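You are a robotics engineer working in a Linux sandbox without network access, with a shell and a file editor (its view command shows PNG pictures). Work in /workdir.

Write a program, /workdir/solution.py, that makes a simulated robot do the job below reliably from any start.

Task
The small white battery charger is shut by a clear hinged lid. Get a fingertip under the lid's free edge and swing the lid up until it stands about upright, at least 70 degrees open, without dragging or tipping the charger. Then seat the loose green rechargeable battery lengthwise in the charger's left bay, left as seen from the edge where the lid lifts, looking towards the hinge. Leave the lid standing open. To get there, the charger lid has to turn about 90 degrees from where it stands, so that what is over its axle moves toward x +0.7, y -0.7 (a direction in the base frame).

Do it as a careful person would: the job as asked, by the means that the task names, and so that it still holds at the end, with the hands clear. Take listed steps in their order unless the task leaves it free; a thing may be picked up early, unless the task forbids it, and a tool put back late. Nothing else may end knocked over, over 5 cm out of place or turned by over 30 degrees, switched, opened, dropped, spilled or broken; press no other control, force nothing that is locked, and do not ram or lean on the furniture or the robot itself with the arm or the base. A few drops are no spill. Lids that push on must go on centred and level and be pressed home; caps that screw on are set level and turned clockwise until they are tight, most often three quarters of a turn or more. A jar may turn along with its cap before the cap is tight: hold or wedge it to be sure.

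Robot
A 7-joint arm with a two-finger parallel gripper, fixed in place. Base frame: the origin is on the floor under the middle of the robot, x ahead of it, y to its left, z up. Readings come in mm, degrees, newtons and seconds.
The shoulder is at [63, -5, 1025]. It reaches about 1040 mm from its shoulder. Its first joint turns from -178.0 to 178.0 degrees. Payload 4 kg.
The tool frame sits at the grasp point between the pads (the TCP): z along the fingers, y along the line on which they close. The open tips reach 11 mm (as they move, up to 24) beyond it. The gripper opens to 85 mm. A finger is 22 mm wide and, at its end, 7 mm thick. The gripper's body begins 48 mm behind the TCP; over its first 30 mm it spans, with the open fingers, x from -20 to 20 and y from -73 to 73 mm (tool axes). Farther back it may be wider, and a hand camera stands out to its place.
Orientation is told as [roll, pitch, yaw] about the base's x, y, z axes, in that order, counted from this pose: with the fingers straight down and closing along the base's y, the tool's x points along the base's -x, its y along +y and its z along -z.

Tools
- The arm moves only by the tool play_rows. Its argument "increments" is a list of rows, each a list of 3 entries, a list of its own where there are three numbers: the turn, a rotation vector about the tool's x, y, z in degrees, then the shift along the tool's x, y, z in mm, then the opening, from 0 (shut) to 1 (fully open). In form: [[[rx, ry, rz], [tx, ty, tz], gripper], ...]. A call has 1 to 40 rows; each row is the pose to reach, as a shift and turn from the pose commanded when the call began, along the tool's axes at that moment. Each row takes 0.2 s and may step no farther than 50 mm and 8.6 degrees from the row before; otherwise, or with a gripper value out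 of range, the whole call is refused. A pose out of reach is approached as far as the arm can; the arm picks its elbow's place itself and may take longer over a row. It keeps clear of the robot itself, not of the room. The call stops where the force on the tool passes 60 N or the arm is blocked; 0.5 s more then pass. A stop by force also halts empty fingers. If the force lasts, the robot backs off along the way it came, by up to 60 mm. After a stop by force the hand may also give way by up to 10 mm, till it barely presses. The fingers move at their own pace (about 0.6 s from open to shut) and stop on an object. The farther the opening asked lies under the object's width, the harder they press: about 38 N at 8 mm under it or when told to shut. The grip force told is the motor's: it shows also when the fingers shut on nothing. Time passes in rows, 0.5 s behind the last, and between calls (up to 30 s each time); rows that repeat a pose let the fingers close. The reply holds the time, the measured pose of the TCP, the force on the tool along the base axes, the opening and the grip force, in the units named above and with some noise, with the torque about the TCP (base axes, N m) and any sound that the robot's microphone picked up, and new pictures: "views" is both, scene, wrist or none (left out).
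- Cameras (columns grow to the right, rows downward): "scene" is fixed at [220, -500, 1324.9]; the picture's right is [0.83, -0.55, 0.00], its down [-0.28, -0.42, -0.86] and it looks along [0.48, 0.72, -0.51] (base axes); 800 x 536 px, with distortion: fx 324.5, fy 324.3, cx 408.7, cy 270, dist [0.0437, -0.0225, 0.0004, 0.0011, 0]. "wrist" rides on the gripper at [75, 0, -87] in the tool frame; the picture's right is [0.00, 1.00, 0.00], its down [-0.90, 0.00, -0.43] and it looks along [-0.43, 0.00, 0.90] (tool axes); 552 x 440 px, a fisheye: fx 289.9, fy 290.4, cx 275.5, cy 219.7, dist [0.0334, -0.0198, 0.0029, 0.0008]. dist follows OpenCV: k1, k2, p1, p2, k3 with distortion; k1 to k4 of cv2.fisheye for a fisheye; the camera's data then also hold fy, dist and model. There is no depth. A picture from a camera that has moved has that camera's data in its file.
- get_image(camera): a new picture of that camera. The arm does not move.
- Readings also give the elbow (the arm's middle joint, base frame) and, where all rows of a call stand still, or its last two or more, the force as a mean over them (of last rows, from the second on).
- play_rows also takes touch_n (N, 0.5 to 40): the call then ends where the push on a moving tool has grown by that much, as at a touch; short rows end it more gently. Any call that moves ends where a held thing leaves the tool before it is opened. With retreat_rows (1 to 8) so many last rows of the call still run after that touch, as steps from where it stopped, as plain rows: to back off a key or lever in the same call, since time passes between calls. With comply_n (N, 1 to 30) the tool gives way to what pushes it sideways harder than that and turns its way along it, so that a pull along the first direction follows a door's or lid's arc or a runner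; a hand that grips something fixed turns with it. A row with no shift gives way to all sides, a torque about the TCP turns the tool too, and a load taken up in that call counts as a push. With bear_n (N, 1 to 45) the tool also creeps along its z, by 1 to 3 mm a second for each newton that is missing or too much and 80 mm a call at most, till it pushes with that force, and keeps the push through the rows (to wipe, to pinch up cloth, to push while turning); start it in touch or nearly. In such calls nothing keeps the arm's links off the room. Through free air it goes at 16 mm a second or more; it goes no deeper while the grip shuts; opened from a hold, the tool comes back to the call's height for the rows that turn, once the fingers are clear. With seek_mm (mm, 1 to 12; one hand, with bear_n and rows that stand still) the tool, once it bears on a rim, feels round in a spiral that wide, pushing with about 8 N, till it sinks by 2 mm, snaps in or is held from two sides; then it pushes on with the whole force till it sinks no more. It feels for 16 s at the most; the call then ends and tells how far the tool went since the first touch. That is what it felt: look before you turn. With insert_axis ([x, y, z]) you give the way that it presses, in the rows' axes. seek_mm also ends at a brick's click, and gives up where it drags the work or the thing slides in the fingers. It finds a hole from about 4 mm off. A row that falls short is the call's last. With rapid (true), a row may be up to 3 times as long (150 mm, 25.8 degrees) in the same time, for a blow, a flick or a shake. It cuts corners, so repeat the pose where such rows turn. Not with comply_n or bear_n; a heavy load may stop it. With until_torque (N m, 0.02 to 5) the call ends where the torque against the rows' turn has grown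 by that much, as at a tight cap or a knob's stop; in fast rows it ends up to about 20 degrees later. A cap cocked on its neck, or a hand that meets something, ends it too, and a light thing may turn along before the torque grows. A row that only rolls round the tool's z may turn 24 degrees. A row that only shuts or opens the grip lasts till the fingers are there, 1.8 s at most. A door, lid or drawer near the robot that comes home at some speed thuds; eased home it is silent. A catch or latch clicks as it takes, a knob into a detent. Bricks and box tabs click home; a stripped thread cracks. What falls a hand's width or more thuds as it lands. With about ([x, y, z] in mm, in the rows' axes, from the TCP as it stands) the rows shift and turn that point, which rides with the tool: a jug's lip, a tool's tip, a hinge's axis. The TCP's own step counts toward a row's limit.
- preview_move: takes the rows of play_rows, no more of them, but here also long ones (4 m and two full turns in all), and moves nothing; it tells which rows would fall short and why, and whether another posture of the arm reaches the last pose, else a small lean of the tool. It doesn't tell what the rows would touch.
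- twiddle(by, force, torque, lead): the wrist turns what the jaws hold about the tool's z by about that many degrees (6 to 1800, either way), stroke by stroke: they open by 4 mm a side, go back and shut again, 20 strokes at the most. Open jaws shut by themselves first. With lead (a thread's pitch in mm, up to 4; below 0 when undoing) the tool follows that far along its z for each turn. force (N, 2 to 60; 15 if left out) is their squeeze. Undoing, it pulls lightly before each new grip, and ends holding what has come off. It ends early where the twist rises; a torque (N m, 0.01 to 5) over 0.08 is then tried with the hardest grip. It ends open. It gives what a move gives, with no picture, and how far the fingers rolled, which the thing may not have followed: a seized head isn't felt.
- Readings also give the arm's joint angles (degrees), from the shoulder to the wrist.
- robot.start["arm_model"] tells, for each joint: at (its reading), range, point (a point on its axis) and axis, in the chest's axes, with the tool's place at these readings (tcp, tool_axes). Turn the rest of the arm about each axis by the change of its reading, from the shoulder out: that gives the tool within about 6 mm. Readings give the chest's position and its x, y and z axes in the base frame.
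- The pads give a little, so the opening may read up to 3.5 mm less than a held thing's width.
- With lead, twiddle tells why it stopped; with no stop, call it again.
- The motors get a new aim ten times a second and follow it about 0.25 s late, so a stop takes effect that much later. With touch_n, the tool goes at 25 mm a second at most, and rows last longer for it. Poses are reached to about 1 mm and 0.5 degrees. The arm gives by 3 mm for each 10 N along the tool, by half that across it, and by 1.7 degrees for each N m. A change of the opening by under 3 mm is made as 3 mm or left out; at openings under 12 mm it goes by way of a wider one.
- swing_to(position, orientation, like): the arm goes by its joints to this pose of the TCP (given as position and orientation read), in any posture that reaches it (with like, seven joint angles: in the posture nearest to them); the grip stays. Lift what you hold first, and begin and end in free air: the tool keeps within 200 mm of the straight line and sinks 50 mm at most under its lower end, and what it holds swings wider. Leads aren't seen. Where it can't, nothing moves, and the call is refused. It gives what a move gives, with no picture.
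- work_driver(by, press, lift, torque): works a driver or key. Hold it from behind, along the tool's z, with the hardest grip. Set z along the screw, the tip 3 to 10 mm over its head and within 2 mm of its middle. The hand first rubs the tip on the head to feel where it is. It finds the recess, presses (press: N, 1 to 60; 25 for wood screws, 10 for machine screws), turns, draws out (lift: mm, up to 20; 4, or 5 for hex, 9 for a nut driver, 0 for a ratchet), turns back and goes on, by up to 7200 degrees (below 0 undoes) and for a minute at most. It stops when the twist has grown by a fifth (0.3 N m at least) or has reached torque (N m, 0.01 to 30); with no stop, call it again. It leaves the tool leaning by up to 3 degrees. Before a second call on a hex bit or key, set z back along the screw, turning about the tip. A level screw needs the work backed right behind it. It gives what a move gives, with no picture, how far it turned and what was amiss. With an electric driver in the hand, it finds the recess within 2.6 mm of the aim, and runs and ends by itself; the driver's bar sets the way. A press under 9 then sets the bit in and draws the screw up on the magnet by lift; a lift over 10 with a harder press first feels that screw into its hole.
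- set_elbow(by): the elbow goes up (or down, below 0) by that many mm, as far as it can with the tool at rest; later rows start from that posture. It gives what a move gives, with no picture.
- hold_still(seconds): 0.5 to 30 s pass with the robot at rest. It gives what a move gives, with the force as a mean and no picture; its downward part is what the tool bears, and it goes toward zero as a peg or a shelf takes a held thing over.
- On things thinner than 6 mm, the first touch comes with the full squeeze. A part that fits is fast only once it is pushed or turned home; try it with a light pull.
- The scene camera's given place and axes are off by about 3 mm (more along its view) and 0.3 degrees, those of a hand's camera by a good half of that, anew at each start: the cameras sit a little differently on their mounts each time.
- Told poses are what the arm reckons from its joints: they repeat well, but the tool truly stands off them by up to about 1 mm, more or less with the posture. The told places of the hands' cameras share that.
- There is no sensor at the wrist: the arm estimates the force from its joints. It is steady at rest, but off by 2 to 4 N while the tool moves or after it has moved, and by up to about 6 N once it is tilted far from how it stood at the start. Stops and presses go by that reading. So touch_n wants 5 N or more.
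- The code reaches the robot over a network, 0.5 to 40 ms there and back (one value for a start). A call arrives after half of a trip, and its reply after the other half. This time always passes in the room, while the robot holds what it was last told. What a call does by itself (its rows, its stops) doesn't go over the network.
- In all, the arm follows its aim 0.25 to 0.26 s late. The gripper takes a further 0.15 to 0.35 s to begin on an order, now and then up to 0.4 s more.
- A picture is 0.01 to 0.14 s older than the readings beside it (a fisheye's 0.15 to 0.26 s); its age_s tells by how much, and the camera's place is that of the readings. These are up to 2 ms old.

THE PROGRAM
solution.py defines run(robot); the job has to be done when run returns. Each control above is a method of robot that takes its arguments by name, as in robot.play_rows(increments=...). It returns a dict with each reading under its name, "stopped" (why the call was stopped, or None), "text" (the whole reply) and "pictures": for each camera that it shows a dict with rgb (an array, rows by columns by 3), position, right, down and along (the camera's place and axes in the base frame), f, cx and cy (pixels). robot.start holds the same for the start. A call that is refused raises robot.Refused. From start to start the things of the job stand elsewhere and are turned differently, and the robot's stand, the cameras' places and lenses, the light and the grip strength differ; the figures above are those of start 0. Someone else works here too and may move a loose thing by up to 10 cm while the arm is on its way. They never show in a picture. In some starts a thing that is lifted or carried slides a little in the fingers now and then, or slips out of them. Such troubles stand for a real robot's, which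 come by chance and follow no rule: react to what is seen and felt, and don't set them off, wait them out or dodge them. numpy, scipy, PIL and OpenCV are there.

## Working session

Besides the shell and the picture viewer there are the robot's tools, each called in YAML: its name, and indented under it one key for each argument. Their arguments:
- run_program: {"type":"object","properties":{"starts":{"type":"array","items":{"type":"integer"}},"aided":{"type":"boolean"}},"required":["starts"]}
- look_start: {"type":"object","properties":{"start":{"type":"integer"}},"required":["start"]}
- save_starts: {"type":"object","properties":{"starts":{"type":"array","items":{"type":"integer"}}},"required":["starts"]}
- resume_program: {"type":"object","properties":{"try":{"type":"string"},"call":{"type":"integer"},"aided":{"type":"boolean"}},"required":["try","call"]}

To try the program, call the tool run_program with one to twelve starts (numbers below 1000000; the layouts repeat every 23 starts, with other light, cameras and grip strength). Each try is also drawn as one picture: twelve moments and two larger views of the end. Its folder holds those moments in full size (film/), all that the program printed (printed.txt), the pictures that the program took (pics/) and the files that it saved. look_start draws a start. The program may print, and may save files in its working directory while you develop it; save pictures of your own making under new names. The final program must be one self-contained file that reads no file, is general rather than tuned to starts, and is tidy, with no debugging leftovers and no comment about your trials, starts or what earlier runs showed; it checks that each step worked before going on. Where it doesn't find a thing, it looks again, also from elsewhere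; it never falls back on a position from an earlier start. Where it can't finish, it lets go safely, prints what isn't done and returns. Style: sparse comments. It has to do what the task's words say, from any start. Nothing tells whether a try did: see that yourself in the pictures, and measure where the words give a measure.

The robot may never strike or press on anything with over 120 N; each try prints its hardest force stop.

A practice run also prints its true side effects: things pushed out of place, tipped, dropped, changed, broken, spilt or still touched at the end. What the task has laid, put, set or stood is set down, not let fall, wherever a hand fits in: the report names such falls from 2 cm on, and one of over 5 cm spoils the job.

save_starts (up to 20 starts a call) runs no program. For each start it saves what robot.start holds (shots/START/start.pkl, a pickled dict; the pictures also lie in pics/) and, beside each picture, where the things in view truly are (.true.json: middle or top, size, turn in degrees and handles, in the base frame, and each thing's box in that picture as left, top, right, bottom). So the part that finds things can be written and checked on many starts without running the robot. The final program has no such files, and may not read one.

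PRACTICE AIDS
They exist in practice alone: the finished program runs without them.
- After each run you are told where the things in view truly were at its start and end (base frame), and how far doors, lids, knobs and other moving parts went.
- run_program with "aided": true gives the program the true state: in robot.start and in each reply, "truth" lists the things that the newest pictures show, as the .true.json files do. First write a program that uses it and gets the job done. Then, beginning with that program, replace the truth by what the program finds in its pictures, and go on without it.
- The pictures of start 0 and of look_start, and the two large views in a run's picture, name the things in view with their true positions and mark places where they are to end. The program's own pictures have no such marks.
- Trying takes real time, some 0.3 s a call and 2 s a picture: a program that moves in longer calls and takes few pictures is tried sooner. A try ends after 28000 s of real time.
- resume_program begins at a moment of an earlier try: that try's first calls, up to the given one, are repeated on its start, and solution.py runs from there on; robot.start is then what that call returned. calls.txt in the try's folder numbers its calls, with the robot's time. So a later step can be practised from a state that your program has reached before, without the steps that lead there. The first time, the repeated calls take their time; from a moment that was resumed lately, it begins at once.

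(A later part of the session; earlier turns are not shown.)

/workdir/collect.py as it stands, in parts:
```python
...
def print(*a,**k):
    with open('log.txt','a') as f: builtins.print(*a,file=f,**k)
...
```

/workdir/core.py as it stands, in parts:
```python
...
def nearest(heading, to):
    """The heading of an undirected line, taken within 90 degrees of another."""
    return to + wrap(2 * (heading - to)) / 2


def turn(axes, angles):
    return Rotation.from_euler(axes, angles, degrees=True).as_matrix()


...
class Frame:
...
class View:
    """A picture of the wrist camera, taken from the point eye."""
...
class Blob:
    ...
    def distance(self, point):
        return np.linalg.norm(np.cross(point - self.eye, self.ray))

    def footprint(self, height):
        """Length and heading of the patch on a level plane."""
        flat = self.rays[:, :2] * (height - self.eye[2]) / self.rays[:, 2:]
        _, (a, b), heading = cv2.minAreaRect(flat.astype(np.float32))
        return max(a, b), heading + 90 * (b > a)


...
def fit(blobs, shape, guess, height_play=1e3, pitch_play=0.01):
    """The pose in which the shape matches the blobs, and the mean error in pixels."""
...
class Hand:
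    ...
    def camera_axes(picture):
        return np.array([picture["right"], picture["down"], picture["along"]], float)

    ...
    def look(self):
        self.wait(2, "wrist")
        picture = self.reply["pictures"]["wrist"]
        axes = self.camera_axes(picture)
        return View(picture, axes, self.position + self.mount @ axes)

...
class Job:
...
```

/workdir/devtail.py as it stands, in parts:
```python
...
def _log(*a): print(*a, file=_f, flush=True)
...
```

```bash
cd /workdir && cat devtail.py drop.py mk.sh summ.py summ2.py show.py t5.py; ls; ls runs | tail -30
```

```text
# ---- development wrapper ----
import pickle, traceback, sys
np.set_printoptions(suppress=True, linewidth=250, precision=1)
_f = open('log.txt', 'w'); _S = []; _T = {}; _J = []
def _log(*a): print(*a, file=_f, flush=True)
def _truth():
    out = ''
    l = _T.get('charger lid'); b = _T.get('rechargeable battery')
    if l:
        C = Frame(np.r_[(np.array(l['pivot']) - 41 * np.array([1, -1, 0]) / 2 ** .5)[:2], 740], -45)
        out += f" lid {l['now']} piv {l['pivot'][:2]}"
        if b: out += f" bat {C.local(np.array(b['centre']))} yaw {b['yaw']} tilt {b['tilt']}"
    return out
_read = Hand.read
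def _rd(self, reply):
    _read(self, reply)
    for t in reply.get('truth') or []: _T[t['name']] = t
    names = [f.name for f in traceback.extract_stack()[:-1] if f.name not in ('_w', '<module>', 'run', 'work', 'follow', '_run')][-3:]
    j = _J[0] if _J else None
    loc = j.charger.local(self.position) if j and j.charger else self.position
    pic = reply.get('pictures') and 'wrist' in reply['pictures']
    if pic: _S.append(dict(pictures={'wrist': reply['pictures']['wrist']}, truth=reply.get('truth', []), pose=(self.position, self.rotation, self.width), mount=getattr(self, 'mount', None), charger=j and j.charger and (j.charger.origin, j.charger.yaw)))
    _log(f"{reply['time_s']:.0f}", '.'.join(names), loc, f"y{self.yaw:.1f} w{self.width} F", reply['contact_force'], reply.get('stopped') or '', reply.get('heard') or '', f"PIC{len(_S)-1}" + _truth() if pic else '')
Hand.read = _rd
def _show(r):
    j = _J[0] if _J else None
    if isinstance(r, Frame): return f"{r.origin} loc {j.charger.local(r.origin) if j and j.charger else ''} yaw {r.yaw:.1f} pitch {r.pitch:.1f}"
    return r if not isinstance(r, list) else ''
def _wrapf(owner, name):
    f = owner[name] if isinstance(owner, dict) else getattr(owner, name)
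    def _w(*a, **k):
        r = f(*a, **k); _log('   =>', name, (_show(r[0]), round(r[1], 2)) if isinstance(r, tuple) else _show(r)); return r
    if isinstance(owner, dict): owner[name] = _w
    else: setattr(owner, name, _w)
for _n in ('fit', 'register', 'lid_angle', 'nub_contrast'): _wrapf(globals(), _n)
for _n in ('pick', 'insert', 'carry', 'press', 'polar_grasp', 'tight_grasp'): _wrapf(Job, _n)
_init = Job.__init__
def _in(self, robot): _init(self, robot); _J.append(self)
Job.__init__ = _in
_run = run
def run(robot):
    try: _run(robot)
    except Exception: _log(traceback.format_exc()); print('CRASH')
    pickle.dump(_S, open('shots.pkl', 'wb'))

_n = [0]; _ins = Job.insert
def _dropper(self):
    if _n[0] >= 3: return _ins(self)
    _n[0] += 1
    rng = np.random.default_rng(int(_S[0]['pictures']['wrist']['rgb'].sum()) + _n[0])
    x = rng.uniform(-68, -5)
    if not self.carry([-90, BAY[1], CARRY]): return False
    self.carry([x, BAY[1] + rng.uniform(-2, 2), CARRY]); _log('DROP at', round(x))
    self.hand.open_to(24); self.hand.open_to(0)
    return False
Job.insert = _dropper
cat core.py devtail.py > solution.py; python -c "import ast;ast.parse(open('solution.py').read())"
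import sys,glob,re
for d in sorted(glob.glob(f'runs/{sys.argv[1]}_*')):
    L=open(d+'/log.txt').read().splitlines()
    pics=[l for l in L if 'PIC' in l]
    lid=[re.search(r'lid (\S+) piv (\[.*?\])',l).groups() for l in pics if ' lid ' in l]
    first=[re.search(r'lid (\S+)',l).group(1) for l in pics if 'swing_lid' in l and ' lid ' in l]
    ev=[l.strip()[3:] for l in L if re.match(r'   => (pick|insert|carry)',l)]
    print(d[5:],L[-1].split()[0],'lid',first,lid[0][1] if lid else '',lid[-1] if lid else '',re.search(r'bat .*',pics[-1]).group(0) if ' bat ' in pics[-1] else '',''.join(e[0]+e.split()[1][0]+' ' for e in ev))
    for l in L:
        m=re.search(r'F \[.*?\] (.*?)(PIC|$)',l)
        if m and m.group(1).strip(): print('      ',l[:230])
        if 'Traceback' in l or 'Error' in l: print('      ',l)
import sys,glob,re
for d in sorted(glob.glob(f'runs/{sys.argv[1]}_*')):
    L=open(d+'/log.txt').read().splitlines(); out=[]; want=False
    for l in L:
        if l.startswith('DROP') or 'left the tool' in l: out.append('\n   '+(l if l[0]=='D' else 'SLIP '+re.search(r'\[.*?\]',l).group(0))); want=True
        elif want and 'PIC' in l and ' bat ' in l: out.append(re.search(r'PIC\d+',l).group(0)+' '+re.search(r'bat .*',l).group(0)); want=False
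        elif re.match(r'   => (pick|press|tight_grasp)',l): out.append(re.sub(r'Grasp|twist=|shift=|opening=|_grasp|rue|alse','',l[6:]))
        elif 'stopped in' in l or 'Error' in l: out.append('['+l.split()[1].split('.')[-2]+' STOP '+l.split('stopped in')[-1][:40]+']')
        elif 'search.look_twice' in l: out.append('s')
    pics=[l for l in L if 'PIC' in l]
    print(d[5:],L[-1].split()[0],' '.join(out),'\n   END',re.search(r'lid .*',pics[0]).group(0)[:30] if ' lid ' in pics[0] else '',re.search(r'lid .*',pics[-1]).group(0) if ' lid ' in pics[-1] else '')
import pickle,cv2,numpy as np,sys
S=pickle.load(open(f'{sys.argv[1]}/shots.pkl','rb'))
ims=[]
for i in map(int,sys.argv[2].split(',')):
    p=list(S[i]['pictures'].values())[0]; im=p['rgb'][:,:,::-1].copy()
    if im.shape[1]!=552:
        from cam import project
        x,y=project(p,S[i]['pose'][0]).astype(int); im=cv2.copyMakeBorder(im,200,200,200,200,0)
        im=cv2.resize(im[y+200-88:y+200+88,x+200-110:x+200+110],(552,440),interpolation=cv2.INTER_CUBIC)
    cv2.putText(im,str(i),(5,25),0,0.9,(0,255,255),2); ims.append(im)
while len(ims)%3: ims.append(ims[0]*0)
cv2.imwrite('m.png',np.vstack([np.hstack(ims[i:i+3]) for i in range(0,len(ims),3)]))
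from core import *
from data import *
np.set_printoptions(suppress=True,linewidth=200,precision=2)
u=np.array([1,-1,0])/2**.5
def mk(sh,mount):
    pic=sh['pictures']['wrist']; ax=Hand.camera_axes(pic); return View(pic,ax,sh['pose'][0]+mount@ax)
def hand_for(shots):
    h=Hand.__new__(Hand); h.rotation=shots[-1]['pose'][1]; ax=Hand.camera_axes(shots[-1]['pictures']['wrist'])
    h.mount=ax@h.rotation@np.array([75,0,-86.4]); m0=h.mount
    h.calibrate([mk(s,h.mount) for s in shots]); return h,h.mount-m0
if __name__=='__main__':
  for s in ST:
    S=D[s]; h,o=hand_for(S[:3]); V=[mk(sh,h.mount) for sh in S]
    c=np.array(thing(S[1],'charger lid')['pivot'])-41*u; c[2]=740; T=Frame(c,-45)
    tab=stereo([V[0],V[5]],tab_shape,31.5,90); bat=stereo([V[0],V[5]],battery_shape,SLEEVE,pitch_play=3)
    t1=refit(V[1:3],tab_shape,tab,10); t2=refit(V[3:5],tab_shape,tab,10); ch=charger_of(t1)
    lab=lettering(V[1],ch.at(LABEL)); r=[register(V[i],Frame(ch.origin+[3,2,0],ch.yaw+3),lab) for i in(0,2,3)]
    print(s,o,T.local(charger_of(tab).origin),T.local(ch.origin),round(ch.yaw,1),T.local(charger_of(t2).origin),'bat',bat.origin-thing(S[5],'rechargeable battery')['centre'],
      'lab',np.array([label_strength(V[i],charger_of(Frame(t1.origin,t1.yaw+k))) for i in(1,2) for k in(0,180)])*100,[x and np.r_[ch.local(x.origin)[:2],x.yaw-ch.yaw] for x in r],lid_angle(V[1],ch))
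base.py
cam.py
collect.py
core.py
core_v1.py
data.py
devtail.py
drop.py
m.png
m2.png
m_scene.png
mk.sh
pics
runs
shots
show.py
solution.py
start0
summ.py
summ2.py
t1.py
t2.py
t3.py
t4.py
t5.py
t6.py
t7.py
t8.py
t9.py
tab.py
vis.py
010_start102
010_start103
010_start105
010_start106
010_start109
010_start111
010_start114
010_start117
010_start119
010_start120
010_start122
011_start100
012_start200
012_start201
012_start202
012_start203
012_start204
012_start205
012_start206
012_start207
012_start208
012_start209
012_start210
012_start211
013_start212
013_start213
013_start214
013_start215
013_start216
013_start217
```

```bash
cd /workdir && sed -n 348,382p core.py; python summ2.py 013; grep -n "PIC" runs/013_start215/log.txt | tail -30 | cut -c1-260
```

```text
    def wait(self, rows, views="none"):
        still = [[0, 0, 0], [0, 0, 0], self.opening / STROKE]
        self.read(self.robot.play_rows(increments=[still] * rows, views=views))

    def open_to(self, opening):
        if opening != self.opening:
            self.opening = opening
            self.wait(5)

    def holding(self):
        return self.opening == 0 and self.width > 6

    def look(self):
        self.wait(2, "wrist")
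        picture = self.reply["pictures"]["wrist"]
        axes = self.camera_axes(picture)
        return View(picture, axes, self.position + self.mount @ axes)

    def look_twice(self, position, yaw, apart):
        views = []
        for side in (-0.5, 0.5):
            self.travel(position + downward(yaw)[:, 1] * side * apart, yaw)
            views.append(self.look())
        return views

    def calibrate(self, views):
        """Correct the camera's place by the edges of the wide open pads; gives the views corrected."""
        edges = []
        for side in (-1, 1):
            edges += [((x, side * 42.7, 11), (0, 0, 1)) for x in np.linspace(-7, 7, 8)]
            for z in np.linspace(-20, 6, 10):
                edges += [((-11, side * 42.7, z), (-1, 0, 0)), ((11, side * 44.1, z), (1, 0, 0))]
        points, outward = np.moveaxis(np.array(edges, float), 1, 0)
        axes = views[-1].axes @ self.rotation
        view = View(views[-1].picture, axes, self.mount @ axes)
013_start212 385 s s s s pick F pick T 
   DROP at -46 PIC21 bat [-96.2 -12.7   7. ] yaw -76.0 tilt 36 pick T 
   DROP at -18 [put_aside STOP  row 12: the force on the tool changed b] PIC28 bat [-118.1   17.7    7. ] yaw -44.0 tilt 46 pick T 
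   DROP at -55 PIC35 bat [-68.6  27.6  18. ] yaw -64.0 tilt 31 tight (0, 0) pick T [put_aside STOP  row 11: the force on the tool changed b] pick T press T 
   END lid -0.0 piv [711.0, -153.0] b lid 96.4 piv [712.0, -153.0] bat [ 4.9 17.7 21. ] yaw -45.0 tilt 1
013_start213 340 s s s s pick T 
   DROP at -16 [put_aside STOP  row 14: the force on the tool changed b] PIC18 bat [-125.2   19.1    7. ] yaw -46.0 tilt 0 pick T 
   DROP at -52 PIC25 bat [-106.1  -18.4    7. ] yaw -73.0 tilt 65 pick T 
   DROP at -46 PIC32 bat [-77.8  28.3   7. ] yaw -74.0 tilt 22 pick T press T 
   END lid -0.0 piv [711.0, -153.0] b lid 96.4 piv [712.0, -153.0] bat [ 4.9 17.7 21. ] yaw -45.0 tilt 21
013_start214 340 s s s s pick T 
   DROP at -21 [put_aside STOP  row 10: the force on the tool changed b] PIC18 bat [-120.2   18.4    7. ] yaw -46.0 tilt 44 pick T 
   DROP at -17 [put_aside STOP  row 12: the force on the tool changed b] PIC25 bat [-120.9   17.7    7. ] yaw -44.0 tilt 45 pick T 
   DROP at -13 [put_aside STOP  row 13: the force on the tool changed b] PIC32 bat [-125.2   17.7    7. ] yaw -45.0 tilt 45 pick T press T 
   END lid -0.0 piv [711.0, -153.0] b lid 96.2 piv [711.0, -153.0] bat [ 4.9 17.7 21. ] yaw -45.0 tilt 44
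013_start215 => s s s s pick F pick T 
   DROP at -49 PIC21 bat [-68.6  17.7  25. ] yaw 162.0 tilt 90 s s s s s s s s s s s s s s s s s s s s s s s s s s s s s s s s 
   END lid -0.0 piv [676.0, -188.0] b lid 95.5 piv [676.0, -188.0] bat [-68.6  17.7  25. ] yaw 162.0 tilt 90
013_start216 375 s s s s pick T 
   DROP at -52 PIC18 bat [-63.7 -18.4   7. ] yaw 35.0 tilt 100 tight (90, -7) pick T pick T 
   DROP at -40 PIC30 bat [-116.7   67.2    7. ] yaw -6.0 tilt 131 pick F pick T 
   DROP at -49 PIC40 bat [-88.4  19.1   7. ] yaw -42.0 tilt 148 pick T press T 
   END lid -0.0 piv [747.0, -117.0] b lid 96.3 piv [747.0, -118.0] bat [ 5.6 18.4 21. ] yaw -45.0 tilt 142
013_start217 357 s s s s pick T 
   SLIP [-125.4   59.5   55.9] PIC18 bat [-128.    64.3    7. ] yaw 160.0 tilt 1 pick T 
   SLIP [-95.4  24.4  56.9] PIC25 bat [-96.2  29.7   7. ] yaw -81.0 tilt 16 pick T 
   DROP at -40 
   SLIP [-39.7  20.4  58. ] PIC32 bat [-45.3  28.3  29. ] yaw -39.0 tilt 45 tight (0, 0) pick T pick T press T 
   END lid -0.0 piv [747.0, -117.0] b lid 94.5 piv [749.0, -120.0] bat [ 4.9 17.7 21. ] yaw -46.0 tilt 44
129:169 look_twice.look.wait [-66.7 -13.6 124.5] y-44.6 w84.8 F [0.2, 0.9, 1.2]   PIC33 lid 95.5 piv [676.0, -188.0] bat [-68.6  17.7  25. ] yaw 162.0 tilt 90
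131:172 look_twice.look.wait [-67.3  45.6 124.6] y-44.6 w84.8 F [-0.4, -0.3, 1.0]   PIC34 lid 95.5 piv [676.0, -188.0] bat [-68.6  17.7  25. ] yaw 162.0 tilt 90
134:176 look_twice.look.wait [-131.1   54.7  259.5] y-45.1 w84.8 F [0.8, -1.1, 0.9]   PIC35 lid 95.5 piv [676.0, -188.0] bat [-68.6  17.7  25. ] yaw 162.0 tilt 90
136:178 look_twice.look.wait [-130.9  134.   259. ] y-45.1 w84.8 F [-0.4, 0.1, 1.0]   PIC36 lid 95.5 piv [676.0, -188.0] bat [-68.6  17.7  25. ] yaw 162.0 tilt 90
138:182 look_twice.look.wait [-335.7   90.8  259.9] y-44.7 w84.8 F [0.6, -0.6, 1.0]   PIC37 lid 95.5 piv [676.0, -188.0] bat [-68.6  17.7  25. ] yaw 162.0 tilt 90
140:184 look_twice.look.wait [-335.4  171.1  258.8] y-45.2 w84.8 F [0.6, -0.7, 1.6]   PIC38 lid 95.5 piv [676.0, -188.0] bat [-68.6  17.7  25. ] yaw 162.0 tilt 90
143:188 look_twice.look.wait [  3.4 -52.3 258.3] y-45.1 w84.8 F [0.6, 0.6, 0.0]   PIC39 lid 95.5 piv [676.0, -188.0] bat [-68.6  17.7  25. ] yaw 162.0 tilt 90
145:191 look_twice.look.wait [  2.   27.8 259.6] y-44.7 w84.8 F [0.4, 0.9, 1.0]   PIC40 lid 95.5 piv [676.0, -188.0] bat [-68.6  17.7  25. ] yaw 162.0 tilt 90
147:194 look_twice.look.wait [-193.2  231.5  259.4] y-45.2 w84.8 F [0.9, -1.2, 0.6]   PIC41 lid 95.5 piv [676.0, -188.0] bat [-68.6  17.7  25. ] yaw 162.0 tilt 90
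149:197 look_twice.look.wait [-193.4  291.   258. ] y-44.7 w84.8 F [-0.7, 0.3, 1.6]   PIC42 lid 95.5 piv [676.0, -188.0] bat [-68.6  17.7  25. ] yaw 162.0 tilt 90
152:202 look_twice.look.wait [-70.3 -10.8 125.5] y-44.7 w84.8 F [-0.2, -0.5, 0.1]   PIC43 lid 95.5 piv [676.0, -188.0] bat [-68.6  17.7  25. ] yaw 162.0 tilt 90
154:204 look_twice.look.wait [-70.5  49.8 124.8] y-44.3 w84.8 F [0.9, 0.2, 0.5]   PIC44 lid 95.5 piv [676.0, -188.0] bat [-68.6  17.7  25. ] yaw 162.0 tilt 90
157:208 look_twice.look.wait [-130.7   54.5  258.9] y-45.4 w84.8 F [1.8, 0.6, 0.2]   PIC45 lid 95.5 piv [676.0, -188.0] bat [-68.6  17.7  25. ] yaw 162.0 tilt 90
159:210 look_twice.look.wait [-131.   133.9  258.1] y-45.0 w84.8 F [0.4, -0.3, 1.2]   PIC46 lid 95.5 piv [676.0, -188.0] bat [-68.6  17.7  25. ] yaw 162.0 tilt 90
161:214 look_twice.look.wait [-335.7   90.8  260.9] y-44.9 w84.8 F [0.5, -0.5, 0.2]   PIC47 lid 95.5 piv [676.0, -188.0] bat [-68.6  17.7  25. ] yaw 162.0 tilt 90
163:216 look_twice.look.wait [-335.3  171.4  258.2] y-44.8 w84.8 F [0.0, -0.6, 1.4]   PIC48 lid 95.5 piv [676.0, -188.0] bat [-68.6  17.7  25. ] yaw 162.0 tilt 90
166:221 look_twice.look.wait [  1.4 -53.4 259.5] y-45.3 w84.8 F [1.1, 0.1, 1.0]   PIC49 lid 95.5 piv [676.0, -188.0] bat [-68.6  17.7  25. ] yaw 162.0 tilt 90
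168:223 look_twice.look.wait [  2.7  27.4 259.2] y-45.0 w84.8 F [1.0, 0.4, 0.9]   PIC50 lid 95.5 piv [676.0, -188.0] bat [-68.6  17.7  25. ] yaw 162.0 tilt 90
170:227 look_twice.look.wait [-194.3  230.3  259. ] y-45.0 w84.8 F [0.0, -0.3, 0.8]   PIC51 lid 95.5 piv [676.0, -188.0] bat [-68.6  17.7  25. ] yaw 162.0 tilt 90
172:229 look_twice.look.wait [-193.7  289.6  258.4] y-45.0 w84.8 F [0.3, -1.2, 0.8]   PIC52 lid 95.5 piv [676.0, -188.0] bat [-68.6  17.7  25. ] yaw 162.0 tilt 90
175:234 look_twice.look.wait [-65.9 -13.4 124.9] y-44.6 w84.8 F [0.4, 0.7, 1.2]   PIC53 lid 95.5 piv [676.0, -188.0] bat [-68.6  17.7  25. ] yaw 162.0 tilt 90
177:236 look_twice.look.wait [-66.7  46.7 125.1] y-44.1 w84.8 F [-0.1, -0.5, 1.5]   PIC54 lid 95.5 piv [676.0, -188.0] bat [-68.6  17.7  25. ] yaw 162.0 tilt 90
180:240 look_twice.look.wait [-131.4   54.6  258.9] y-45.0 w84.8 F [1.0, -0.2, 1.4]   PIC55 lid 95.5 piv [676.0, -188.0] bat [-68.6  17.7  25. ] yaw 162.0 tilt 90
182:243 look_twice.look.wait [-130.6  133.9  258.8] y-45.0 w84.8 F [-1.5, -0.5, 2.1]   PIC56 lid 95.5 piv [676.0, -188.0] bat [-68.6  17.7  25. ] yaw 162.0 tilt 90
184:246 look_twice.look.wait [-335.6   92.5  260.2] y-45.1 w84.8 F [0.7, -1.3, 0.6]   PIC57 lid 95.5 piv [676.0, -188.0] bat [-68.6  17.7  25. ] yaw 162.0 tilt 90
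186:248 look_twice.look.wait [-336.   171.4  258.8] y-45.1 w84.8 F [-0.1, -0.4, 0.1]   PIC58 lid 95.5 piv [676.0, -188.0] bat [-68.6  17.7  25. ] yaw 162.0 tilt 90
189:253 look_twice.look.wait [  3.  -53.5 259.9] y-45.1 w84.8 F [0.5, 0.7, 0.3]   PIC59 lid 95.5 piv [676.0, -188.0] bat [-68.6  17.7  25. ] yaw 162.0 tilt 90
191:255 look_twice.look.wait [  2.   28.2 258.8] y-45.1 w84.8 F [0.7, -0.6, 0.0]   PIC60 lid 95.5 piv [676.0, -188.0] bat [-68.6  17.7  25. ] yaw 162.0 tilt 90
193:259 look_twice.look.wait [-193.4  230.6  258.2] y-44.6 w84.8 F [-0.7, 0.3, 0.7]   PIC61 lid 95.5 piv [676.0, -188.0] bat [-68.6  17.7  25. ] yaw 162.0 tilt 90
195:261 look_twice.look.wait [-193.9  290.8  259.2] y-45.1 w84.8 F [0.5, 0.4, 1.4]   PIC62 lid 95.5 piv [676.0, -188.0] bat [-68.6  17.7  25. ] yaw 162.0 tilt 90
```

```bash
cd /workdir && grep -n "PIC" runs/013_start217/log.txt | cut -c1-220 | awk '{print}' | sed -e 's/F \[[^]]*\]//' | head -70
```

```text
1:0 _in.__init__.__init__ [ 457.7 -293.2 1049.2] y0.1 w85.0    PIC0 lid -0.0 piv [747.0, -117.0] bat [-154.9  102.5    7. ] yaw 37.0 tilt 0
4:16 look_twice.look.wait [591.5 -27.6 999.8] y-45.0 w85.0    PIC1 lid -0.0 piv [747.0, -117.0] bat [-154.9  102.5    7. ] yaw 37.0 tilt 0
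6:19 look_twice.look.wait [648.1  27.9 999.9] y-45.0 w85.0    PIC2 lid -0.0 piv [747.0, -117.0] bat [-154.9  102.5    7. ] yaw 37.0 tilt 0
9:22 look_twice.look.wait [-14.7 -44.8 125.5] y-45.0 w85.0    PIC3 lid -0.0 piv [747.0, -117.0] bat [-154.9  102.5    7. ] yaw 37.0 tilt 0
11:25 look_twice.look.wait [-14.9  44.7 124.1] y-45.5 w85.0    PIC4 lid -0.0 piv [747.0, -117.0] bat [-154.9  102.5    7. ] yaw 37.0 tilt 0
16:34 prise.look.wait [-29.8 -34.7  87.4] y-135.3 w85.0    PIC5 lid -0.0 piv [747.0, -117.0] bat [-154.9  102.5    7. ] yaw 37.0 tilt 0
19:36 prise.look.wait [-28.9  11.4  87.9] y-135.0 w85.0    PIC6 lid -0.0 piv [747.0, -117.0] bat [-154.9  102.5    7. ] yaw 37.0 tilt 0
22:39 prise.look.wait [-17.5   0.7  71.7] y-135.5 w85.0    PIC7 lid -0.0 piv [747.0, -117.0] bat [-154.9  102.5    7. ] yaw 37.0 tilt 0
26:46 prise.look.wait [-6.9  0.9 79.9] y-135.9 w85.0    PIC8 lid 9.5 piv [747.0, -118.0] bat [-155.6  103.2    7. ] yaw 37.0 tilt 0
34:64 look_twice.look.wait [-15.2 -29.8 125.6] y-45.8 w85.0    PIC9 lid 94.5 piv [749.0, -119.0] bat [-157.7  102.5    7. ] yaw 37.0 tilt 0
36:67 look_twice.look.wait [-15.2  30.3 124.9] y-45.3 w85.0    PIC10 lid 94.5 piv [749.0, -119.0] bat [-157.7  102.5    7. ] yaw 37.0 tilt 0
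42:72 look_twice.look.wait [-132.3  -49.1  257.8] y-44.8 w85.0    PIC11 lid 94.5 piv [749.0, -119.0] bat [-157.7  102.5    7. ] yaw 37.0 tilt 0
44:74 look_twice.look.wait [-134.6   31.   259.2] y-44.8 w85.0    PIC12 lid 94.5 piv [749.0, -119.0] bat [-157.7  102.5    7. ] yaw 37.0 tilt 0
47:77 look_twice.look.wait [-158.6   69.4  125. ] y-46.4 w85.0    PIC13 lid 94.5 piv [749.0, -119.0] bat [-157.7  102.5    7. ] yaw 37.0 tilt 0
49:80 look_twice.look.wait [-159.6  128.9  124. ] y-45.8 w85.0    PIC14 lid 94.5 piv [749.0, -119.0] bat [-157.7  102.5    7. ] yaw 37.0 tilt 0
56:95 hover.look.wait [-158.9   99.9   61.8] y36.9 w34.3    PIC15 lid 94.5 piv [749.0, -119.0] bat [-157.7  102.5    7. ] yaw 37.0 tilt 0
62:106 hover.look.wait [-158.8   99.8   61.5] y-142.6 w34.3    PIC16 lid 94.5 piv [749.0, -119.0] bat [-157.7  102.5    7. ] yaw 37.0 tilt 0
69:117 hover.look.wait [-159.6  100.4   46.5] y36.9 w34.3    PIC17 lid 94.5 piv [749.0, -119.0] bat [-157.7  102.5    7. ] yaw 37.0 tilt 0
80:138 look_twice.look.wait [-14.7 -29.5 125.3] y-46.0 w85.0    PIC18 lid 94.5 piv [749.0, -119.0] bat [-128.    64.3    7. ] yaw 160.0 tilt 1
82:140 look_twice.look.wait [-15.2  29.9 124.9] y-45.9 w85.0    PIC19 lid 94.5 piv [749.0, -119.0] bat [-128.    64.3    7. ] yaw 160.0 tilt 1
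87:143 look_twice.look.wait [-125.4   29.3  125. ] y-45.9 w85.0    PIC20 lid 94.5 piv [749.0, -119.0] bat [-128.    64.3    7. ] yaw 160.0 tilt 1
89:145 look_twice.look.wait [-125.6   90.3  125.5] y-45.4 w85.0    PIC21 lid 94.5 piv [749.0, -119.0] bat [-128.    64.3    7. ] yaw 160.0 tilt 1
94:152 hover.look.wait [-128.3   63.2   61.6] y-20.1 w34.3    PIC22 lid 94.5 piv [749.0, -119.0] bat [-128.    64.3    7. ] yaw 160.0 tilt 1
100:162 hover.look.wait [-127.1   63.7   62. ] y160.3 w34.3    PIC23 lid 94.5 piv [749.0, -119.0] bat [-128.    64.3    7. ] yaw 160.0 tilt 1
105:164 hover.look.wait [-128.    63.1   46. ] y160.3 w34.3    PIC24 lid 94.5 piv [749.0, -119.0] bat [-128.    64.3    7. ] yaw 160.0 tilt 1
116:180 look_twice.look.wait [-14.9 -30.2 124. ] y-45.5 w85.0    PIC25 lid 94.5 piv [749.0, -119.0] bat [-96.2  29.7   7. ] yaw -81.0 tilt 16
118:183 look_twice.look.wait [-15.1  29.8 125.5] y-45.5 w85.0    PIC26 lid 94.5 piv [749.0, -119.0] bat [-96.2  29.7   7. ] yaw -81.0 tilt 16
123:186 look_twice.look.wait [-95.2  -4.5 124.8] y-46.5 w85.0    PIC27 lid 94.5 piv [749.0, -119.0] bat [-96.2  29.7   7. ] yaw -81.0 tilt 16
125:188 look_twice.look.wait [-96.5  54.1 124.8] y-46.0 w85.0    PIC28 lid 94.5 piv [749.0, -119.0] bat [-96.2  29.7   7. ] yaw -81.0 tilt 16
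131:196 hover.look.wait [-97.4  28.   61.2] y-81.0 w34.3    PIC29 lid 94.5 piv [749.0, -119.0] bat [-96.2  29.7   7. ] yaw -81.0 tilt 16
137:206 hover.look.wait [-97.   28.9  62.1] y98.8 w34.3    PIC30 lid 94.5 piv [749.0, -119.0] bat [-96.2  29.7   7. ] yaw -81.0 tilt 16
144:217 hover.look.wait [-97.6  28.4  46.2] y-80.9 w34.3    PIC31 lid 94.5 piv [749.0, -119.0] bat [-96.2  29.7   7. ] yaw -81.0 tilt 16
160:236 look_twice.look.wait [-15.2 -30.  125.2] y-46.0 w85.0    PIC32 lid 94.5 piv [749.0, -119.0] bat [-45.3  28.3  29. ] yaw -39.0 tilt 45
162:239 look_twice.look.wait [-15.4  30.1 124.8] y-46.1 w85.0    PIC33 lid 94.5 piv [749.0, -119.0] bat [-45.3  28.3  29. ] yaw -39.0 tilt 45
167:242 look_twice.look.wait [-15.1 -30.2 124.9] y-45.5 w85.0    PIC34 lid 94.5 piv [749.0, -119.0] bat [-45.3  28.3  29. ] yaw -39.0 tilt 45
169:244 look_twice.look.wait [-14.8  29.7 125.2] y-45.6 w85.0    PIC35 lid 94.5 piv [749.0, -119.0] bat [-45.3  28.3  29. ] yaw -39.0 tilt 45
178:250 hover.look.wait [-44.9  27.8  68. ] y-39.4 w22.2    PIC36 lid 94.5 piv [749.0, -119.0] bat [-45.3  28.3  29. ] yaw -39.0 tilt 45
192:273 look_twice.look.wait [-15.  -30.5 124.9] y-45.7 w85.0    PIC37 lid 94.5 piv [749.0, -119.0] bat [-130.1   19.8    7. ] yaw -46.0 tilt 45
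194:275 look_twice.look.wait [-14.7  30.6 125.3] y-45.8 w85.0    PIC38 lid 94.5 piv [749.0, -119.0] bat [-130.1   19.8    7. ] yaw -46.0 tilt 45
199:278 look_twice.look.wait [-129.7  -11.8  123.9] y-45.9 w85.0    PIC39 lid 94.5 piv [749.0, -119.0] bat [-130.1   19.8    7. ] yaw -46.0 tilt 45
201:281 look_twice.look.wait [-130.2   47.6  125.2] y-45.9 w85.0    PIC40 lid 94.5 piv [749.0, -119.0] bat [-130.1   19.8    7. ] yaw -46.0 tilt 45
206:286 hover.look.wait [-129.6   18.    61.3] y-46.3 w33.5    PIC41 lid 94.5 piv [749.0, -119.0] bat [-130.1   19.8    7. ] yaw -46.0 tilt 45
212:296 hover.look.wait [-130.    18.4   61.3] y133.9 w33.5    PIC42 lid 94.5 piv [749.0, -119.0] bat [-130.1   19.8    7. ] yaw -46.0 tilt 45
219:308 hover.look.wait [-130.8   18.4   46.4] y-45.8 w33.5    PIC43 lid 94.5 piv [749.0, -119.0] bat [-130.1   19.8    7. ] yaw -46.0 tilt 45
227:315 insert.look.wait [-89.7  17.5  56.8] y-45.8 w14.0    PIC44 lid 94.5 piv [749.0, -119.0] bat [-89.1  18.4  38. ] yaw -46.0 tilt 46
231:318 insert.look.wait [ 5.1 18.4 57.4] y-45.8 w14.0    PIC45 lid 94.5 piv [749.0, -119.0] bat [ 4.9 17.7 38. ] yaw -46.0 tilt 47
242:332 look_twice.look.wait [-14.6 -30.3 125.4] y-45.9 w85.0    PIC46 lid 94.5 piv [749.0, -120.0] bat [ 5.6 17.  26. ] yaw -46.0 tilt 46
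244:334 look_twice.look.wait [-14.6  30.4 124.5] y-46.0 w85.0    PIC47 lid 94.5 piv [749.0, -120.0] bat [ 5.6 17.  26. ] yaw -46.0 tilt 46
258:353 look_twice.look.wait [-14.9 -30.1 124.7] y-46.1 w84.6    PIC48 lid 94.5 piv [749.0, -120.0] bat [ 4.9 17.7 21. ] yaw -46.0 tilt 44
260:356 look_twice.look.wait [-15.1  29.7 124.7] y-46.1 w84.6    PIC49 lid 94.5 piv [749.0, -120.0] bat [ 4.9 17.7 21. ] yaw -46.0 tilt 44
```

```bash
cd /workdir && python show.py runs/013_start215 21,22,33,34,35,36 && python - <<'E'
import pickle
S=pickle.load(open('runs/013_start217/shots.pkl','rb'))
for t in S[8]['truth']: print(t)
E
sed -n 24,36p runs/013_start217/log.txt | cut -c1-200
```

```text
{'name': 'charger lid', 'centre': [722.0, -92.0, 778.0], 'handles': [[696.0, -66.0, 785.0]], 'moves': 'turns', 'axis': [0.71, 0.7, 0.0], 'pivot': [747.0, -118.0, 771.0], 'now': 9.5, 'shut_open': [0.0, 105.0]}
{'name': 'rechargeable battery', 'centre': [681.0, 94.0, 747.0], 'size': [50.0, 14.0, 14.0], 'yaw': 37.0, 'tilt': 0, 'foot_top_z': [740.0, 754.0]}
{'name': 'first charger bay', 'top': [735.0, -79.0, 754.0], 'size': [19.0, 55.0], 'yaw': -135.0}
{'name': 'sprung charger contact', 'centre': [717.0, -61.0, 760.0], 'moves': 'slides', 'axis': [-0.7, 0.71, 0.0], 'now': -0.0, 'shut_open': [0.0, 3.0]}
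{'name': 'battery charger', 'centre': [718.0, -89.0, 754.0], 'size': [88.0, 94.0, 29.0], 'yaw': -135.0, 'tilt': 0, 'foot_top_z': [740.0, 769.0]}
{'name': 'charger cord', 'centre': [729.0, -210.0, 793.0], 'corners': [[693.0, -257.0, 832.0], [740.0, -155.0, 746.0], [730.0, -143.0, 748.0], [693.0, -257.0, 832.0]], 'top_z': 848.0}
{'name': 'long socket rail switch', 'centre': [641.0, -203.0, 784.0], 'handles': [[641.0, -203.0, 787.0]], 'moves': 'turns', 'axis': [0.71, 0.71, 0.0], 'pivot': [641.0, -202.0, 782.0], 'now': 12.0, 'shut_open': [-12.0, 12.0]}
{'name': 'soldering iron', 'centre': [877.0, -155.0, 776.0], 'size': [159.0, 16.0, 16.0], 'yaw': -45.0, 'tilt': 1, 'foot_top_z': [768.0, 784.0]}
{'name': 'charger plug', 'centre': [694.0, -256.0, 791.0], 'size': [36.0, 35.0, 52.0], 'yaw': -135.0, 'tilt': 0, 'foot_top_z': [765.0, 817.0]}
{'name': 'iron cord', 'centre': [890.0, -76.0, 748.0], 'corners': [[1021.0, -178.0, 762.0], [1021.0, -178.0, 762.0], [814.0, -11.0, 742.0], [793.0, -66.0, 764.0]], 'top_z': 776.0}
{'name': 'iron rest', 'centre': [878.0, -156.0, 761.0], 'size': [64.0, 137.0, 43.0], 'yaw': -135.0, 'tilt': 0, 'foot_top_z': [740.0, 783.0]}
{'name': 'alkaline battery', 'centre': [849.0, 65.0, 751.0], 'size': [50.0, 14.0, 14.0], 'yaw': -45.0, 'tilt': 0, 'foot_top_z': [744.0, 758.0]}
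{'name': 'fan switch', 'centre': [833.0, -248.0, 755.0], 'handles': [[833.0, -245.0, 755.0]], 'moves': 'turns', 'axis': [0.98, 0.17, 0.0], 'pivot': [834.0, -251.0, 756.0], 'now': -12.0, 'shut_open': [-12.0, 12.0]}
{'name': 'alkaline battery', 'centre': [873.0, 79.0, 751.0], 'size': [50.0, 14.0, 14.0], 'yaw': -45.0, 'tilt': 0, 'foot_top_z': [744.0, 758.0]}
{'name': 'fan plug', 'centre': [759.0, -321.0, 791.0], 'size': [36.0, 35.0, 52.0], 'yaw': -135.0, 'tilt': 0, 'foot_top_z': [765.0, 817.0]}
{'name': 'fan rotor', 'centre': [867.0, -275.0, 820.0], 'moves': 'turns', 'axis': [0.17, -0.98, 0.0], 'pivot': [867.0, -278.0, 820.0], 'now': -0.0, 'shut_open': [0.0, 360.0]}
41 swing_lid.prise.hook [-13.4   1.   63.5] y-135.4 w85.0 F [-0.1, -0.8, -0.3]   
45 swing_lid.prise.hook [-6.8  1.  80.1] y-135.9 w85.0 F [-1.6, 0.3, -0.8]   
46 prise.look.wait [-6.9  0.9 79.9] y-135.9 w85.0 F [-1.6, 0.4, -0.9]   PIC8 lid 9.5 piv [747.0, -118.0] bat [-155.6  103.2    7. ] yaw 37.0 tilt 0
   => lid_angle 9.5
49 open_lid.swing_lid.hook [-1.5  1.1 69.6] y-135.1 w85.0 F [-1.3, 0.5, 0.1]   
54 open_lid.swing_lid.hook [ 73.8   1.4 133.5] y-135.6 w85.0 F [-0.8, 0.2, 0.2]   
56 open_lid.swing_lid.hook [ 29.    0.9 144.4] y-135.1 w85.0 F [0.0, -0.5, 0.1]   
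58 swing_lid.rise.move [ 28.7   0.2 164.9] y-135.1 w85.0 F [-0.6, -0.3, -0.4]   
60 open_lid.swing_lid.move [ 28.5   0.5 164.5] y-135.3 w85.0 F [0.6, 0.1, -0.9]   
64 look_down.look_twice.travel [-15.2 -29.7 125.7] y-45.8 w85.0 F [0.2, 0.4, -1.2]   
64 look_twice.look.wait [-15.2 -29.8 125.6] y-45.8 w85.0 F [0.1, 0.1, -1.1]   PIC9 lid 94.5 piv [749.0, -119.0] bat [-157.7  102.5    7. ] yaw 37.0 tilt 0
66 look_down.look_twice.travel [-15.2  30.3 124.8] y-45.3 w85.0 F [0.4, -0.1, 0.7]   
67 look_twice.look.wait [-15.2  30.3 124.9] y-45.3 w85.0 F [0.2, 0.0, 0.6]   PIC10 lid 94.5 piv [749.0, -119.0] bat [-157.7  102.5    7. ] yaw 37.0 tilt 0
```

View /workdir/m.png

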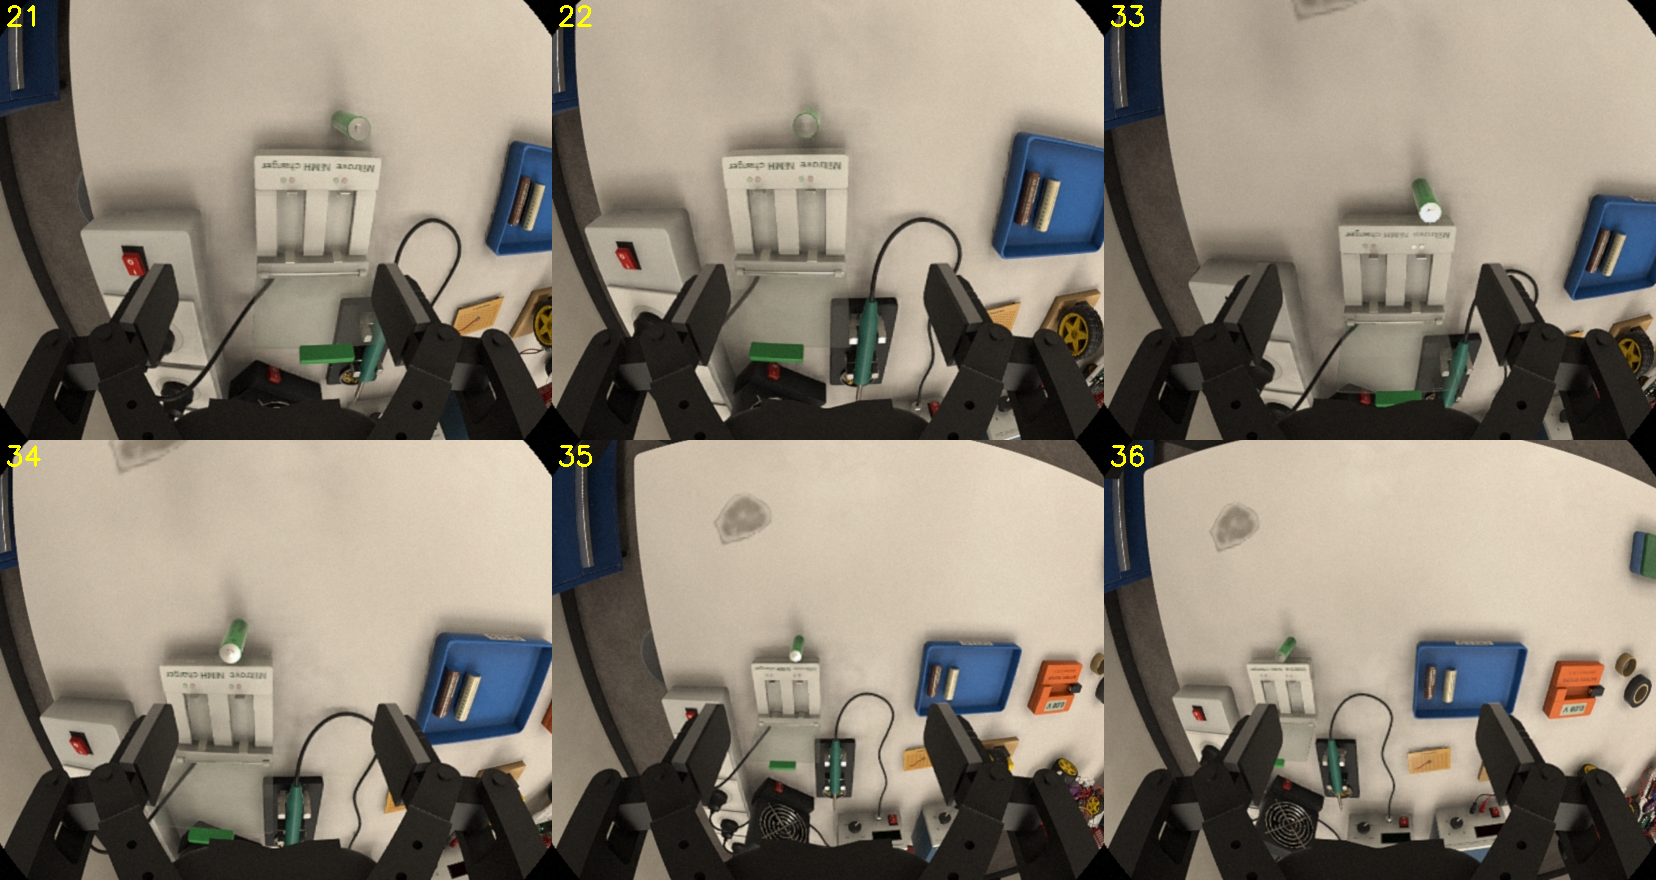

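```bash
cd /workdir && cat > t10.py <<'E'
import pickle,time
from core import *
np.set_printoptions(suppress=True,linewidth=200,precision=1)
def mk(sh):
    pic=sh['pictures']['wrist']; ax=Hand.camera_axes(pic); return View(pic,ax,sh['pose'][0]+sh['mount']@ax)
S=pickle.load(open('runs/013_start215/shots.pkl','rb'))
for i in (21,23,25,33,35,37,39,41):
    V=[mk(S[i]),mk(S[i+1])]; tb=[t for t in S[i]['truth'] if t['name']=='rechargeable battery']
    print(i,[len(v.blobs) for v in V],tb and tb[0]['centre'])
    for a,b in itertools.product(V[0].blobs,V[1].blobs):
        depth=np.linalg.lstsq(np.column_stack([a.ray,-b.ray]),b.eye-a.eye,rcond=None)[0][0]; p=a.eye+depth*a.ray
        if not 60<depth<600 or b.distance(p)>8 or not 730<p[2]<790: continue
        size,h=a.footprint(p[2])
        print('  ',p,round(b.distance(p),1),round(size),end=' ')
        for pitch in (0,-50,50,90):
            f,e=fit([a,b],battery_shape,Frame(p,nearest(h,-45),pitch),pitch_play=10)
            print('|',f.origin,round(f.pitch),round(e*max(1,depth/200),2),end=' ')
        print()
E
python t10.py
cat > lidtest.py <<'E'

_T0 = {}
def _shift(hand, tag):
    hand.look(); d = []
    for n, k in (('charger lid', 'pivot'), ('first charger bay', 'top'), ('sprung charger contact', 'centre'), ('battery charger', 'centre')):
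        if n in _T:
            p = np.array(_T[n][k]); d.append(p - _T0.setdefault(n, p))
    d = np.mean(d, 0) @ turn('z', -45)
    _log('SHIFT', tag, d, _T['charger lid']['now'])
_fol = Hand.follow
def _follow(self, poses, step=40.0, **o):
    if step > 8: 
        r = _fol(self, poses, step, **o); 
        if step in (10, 20): _shift(self, f'step{step}')
        return r
    for i in range(0, len(poses), 4):
        r = _fol(self, poses[i:i + 4], step, **o); _shift(self, f'step{step}.{i}')
    return r
Hand.follow = _follow
Job.load_battery = lambda self: None
E
cat core.py devtail.py lidtest.py > solution.py
```

```text
21 [2, 1] [611.0, -98.0, 765.0]
23 [1, 1] [611.0, -98.0, 765.0]
25 [2, 3] [611.0, -98.0, 765.0]
   [608.6 -96.9 757.8] 2.0 21 | [608.3 -93.2 763.8] 51 2.61 | [609.9 -97.2 761.2] -98 0.69 | [608.3 -93.4 763.4] 51 2.61 | [609.9 -97.2 761.2] 82 0.69 
33 [2, 2] [611.0, -98.0, 765.0]
   [607.9 -94.9 765.6] 0.3 20 | [607.  -94.3 765.8] 58 2.07 | [610.  -97.3 760.3] -95 0.96 | [607.  -94.3 765.8] 58 2.07 | [610.  -97.3 760.3] 85 0.96 
35 [2, 3] [611.0, -98.0, 765.0]
   [608.2 -94.6 762. ] 1.8 20 | [607.9 -92.2 765.3] 53 2.4 | [609.6 -95.3 764.5] -99 0.79 | [607.9 -92.2 765.4] 53 2.4 | [609.6 -95.3 764.5] 81 0.79 
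37 [1, 3] [611.0, -98.0, 765.0]
   [608.5 -97.3 761.6] 1.5 52 | [609.1 -95.3 762.5] 3 2.13 | [610.  -97.8 762.9] -99 0.68 | [609.9 -97.7 763. ] 80 0.68 | [610.  -97.8 762.9] 81 0.68 
39 [1, 1] [611.0, -98.0, 765.0]
41 [2, 2] [611.0, -98.0, 765.0]
   [878.8 387.7 769.6] 0.0 97 | [793.8 325.7 883.8] -40 21.0 | [793.9 325.8 883.6] -42 21.0 | [792.4 324.3 884.1] 171 17.86 | [792.4 324.3 884.1] 171 17.86 
   [611.1 -95.1 765.6] 0.0 46 | [611.5 -95.8 762.8] 8 1.7 | [611.1 -95.8 765.3] -97 0.48 | [611.1 -95.6 765.5] 83 0.48 | [611.1 -95.8 765.3] 83 0.48 
```

run_program:
  starts: [217]
  aided: true

```text
start 217: the program ran to its end; ended at 90 s after 50 calls; force stops 0; side effects: none; picture: runs/014_start217/film.png
truly, at the start (base frame, mm): charger lid middle [721.0, -91.0, 772.0], turned to -0.0 degrees (shut 0.0, open 105.0); rechargeable battery middle [681.0, 94.0, 747.0], turned 37.0 degrees; first charger bay top [734.0, -79.0, 754.0], turned -135.0 degrees; long socket rail switch middle [641.0, -203.0, 784.0], turned to 12.0 degrees (shut -12.0, open 12.0); charger plug middle [694.0, -256.0, 791.0], turned -135.0 degrees; charger cord middle [729.0, -210.0, 793.0]; fan plug middle [759.0, -321.0, 791.0], turned -135.0 degrees; fan cord middle [809.0, -321.0, 811.0]; battery charger middle [718.0, -88.0, 754.0], turned -135.0 degrees
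truly, at the end (base frame, mm): charger lid middle [750.0, -121.0, 808.0], turned to 94.8 degrees (shut 0.0, open 105.0); rechargeable battery middle [681.0, 94.0, 747.0], turned 37.0 degrees; first charger bay top [735.0, -80.0, 754.0], turned -135.0 degrees; battery charger middle [719.0, -89.0, 754.0], turned -135.0 degrees; charger cord middle [730.0, -210.0, 793.0]; soldering iron middle [877.0, -155.0, 776.0], turned -45.0 degrees; long socket rail switch middle [641.0, -203.0, 784.0], turned to 12.0 degrees (shut -12.0, open 12.0); charger plug middle [694.0, -256.0, 791.0], turned -135.0 degrees; iron cord middle [890.0, -76.0, 748.0]; alkaline battery middle [849.0, 65.0, 751.0], turned -45.0 degrees; iron rest middle [878.0, -156.0, 761.0], turned -135.0 degrees; alkaline battery middle [873.0, 79.0, 751.0], turned -45.0 degrees; fan rotor middle [867.0, -275.0, 820.0], turned to -0.0 degrees (shut 0.0, open 360.0); fan switch middle [833.0, -248.0, 755.0], turned to -12.0 degrees (shut -12.0, open 12.0); fume fan middle [867.0, -278.0, 805.0], turned -170.0 degrees; blue battery tray middle [887.0, 103.0, 751.0], turned -135.0 degrees
truly, parts that move: charger lid turns from 0 (shut) to 105 (open) degrees: -0 at the start, -0 to 94.8 on the way, 94.8 at the end; long socket rail switch turns from -12 (shut) to 12 (open) degrees: 12 at the start, 12 to 12 on the way, 12 at the end; fan switch turns from -12 (shut) to 12 (open) degrees: -12 at the start, -12 to -12 on the way, -12 at the end; fan rotor turns from 0 (shut) to 360 (open) degrees: -0 at the start, -0 to -0 on the way, -0 at the end; sprung charger contact slides from 0 (shut) to 3 (open) mm: -0 at the start, -0 to -0 on the way, -0 at the end
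Done: the battery is seated and the lid stands 94 degrees open.
```

```bash
cd /workdir && grep -B1 SHIFT runs/014_start217/log.txt | grep -v '^--' | sed -e 's/PIC\([0-9]*\).*/P\1/' | paste - - | cut -c1-200; python show.py runs/014_start217 12,14,15,16,17,18
```

```text
34 _shift.look.wait [-30.  -35.   88.2] y-135.1 w85.0 F [-0.7, 0.8, -0.4]   P5	SHIFT step20 [0. 0. 0.] -0.0
37 _shift.look.wait [-29.3  12.   87.3] y-134.6 w85.0 F [-0.8, -0.1, -1.4]   P7	SHIFT step20 [0. 0. 0.] -0.0
41 _shift.look.wait [-17.2   0.2  71.7] y-135.2 w85.0 F [-0.3, -0.1, -0.9]   P9	SHIFT step20 [0. 0. 0.] -0.0
44 _shift.look.wait [-13.8   0.8  63.4] y-135.2 w85.0 F [-0.4, -0.4, -0.2]   P11	SHIFT step4.0 [0. 0. 0.] -0.0
48 _shift.look.wait [-7.5  0.2 66. ] y-134.6 w85.0 F [-0.2, 0.6, 0.0]   P12	SHIFT step2.0 [0. 0. 0.] 2.5
52 _shift.look.wait [-6.8  1.5 77.3] y-135.2 w85.0 F [-0.2, -0.2, -0.8]   P13	SHIFT step2.4 [0.2 0.2 0. ] 10.3
55 _shift.look.wait [-6.2  0.8 79.5] y-135.2 w85.0 F [-0.7, 1.1, -0.2]   P14	SHIFT step2.8 [0.2 0.2 0. ] 12.0
59 _shift.look.wait [-1.7  0.5 72.6] y-134.9 w85.0 F [-1.1, 0.1, -0.2]   P16	SHIFT step3.0 [1.2 0.2 0. ] 10.7
62 _shift.look.wait [ 3.2  1.2 90.9] y-134.8 w85.0 F [-0.3, -0.8, 0.8]   P17	SHIFT step8.0 [1.4 0.  0. ] 24.8
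64 _shift.look.wait [ 14.7   0.3 110.7] y-135.1 w85.0 F [-0.3, 0.0, -1.2]   P18	SHIFT step8.4 [1.4 0.  0. ] 41.8
67 _shift.look.wait [ 31.4   0.5 124.4] y-135.1 w85.0 F [0.2, 0.6, 0.1]   P19	SHIFT step8.8 [1.4 0.  0. ] 59.2
70 _shift.look.wait [ 51.8   0.5 132.7] y-134.8 w85.0 F [-0.5, 0.4, 0.9]   P20	SHIFT step8.12 [ 1.2 -9.   0. ] 76.1
73 _shift.look.wait [ 73.6   0.4 133.4] y-135.1 w85.0 F [0.4, 0.4, 0.4]   P21	SHIFT step8.16 [1.4 0.  0. ] 94.8
76 _shift.look.wait [ 29.5   0.6 143.6] y-135.1 w85.0 F [-0.5, -0.8, -1.0]   P22	SHIFT step10 [ 1.2 -9.   0. ] 94.8
```

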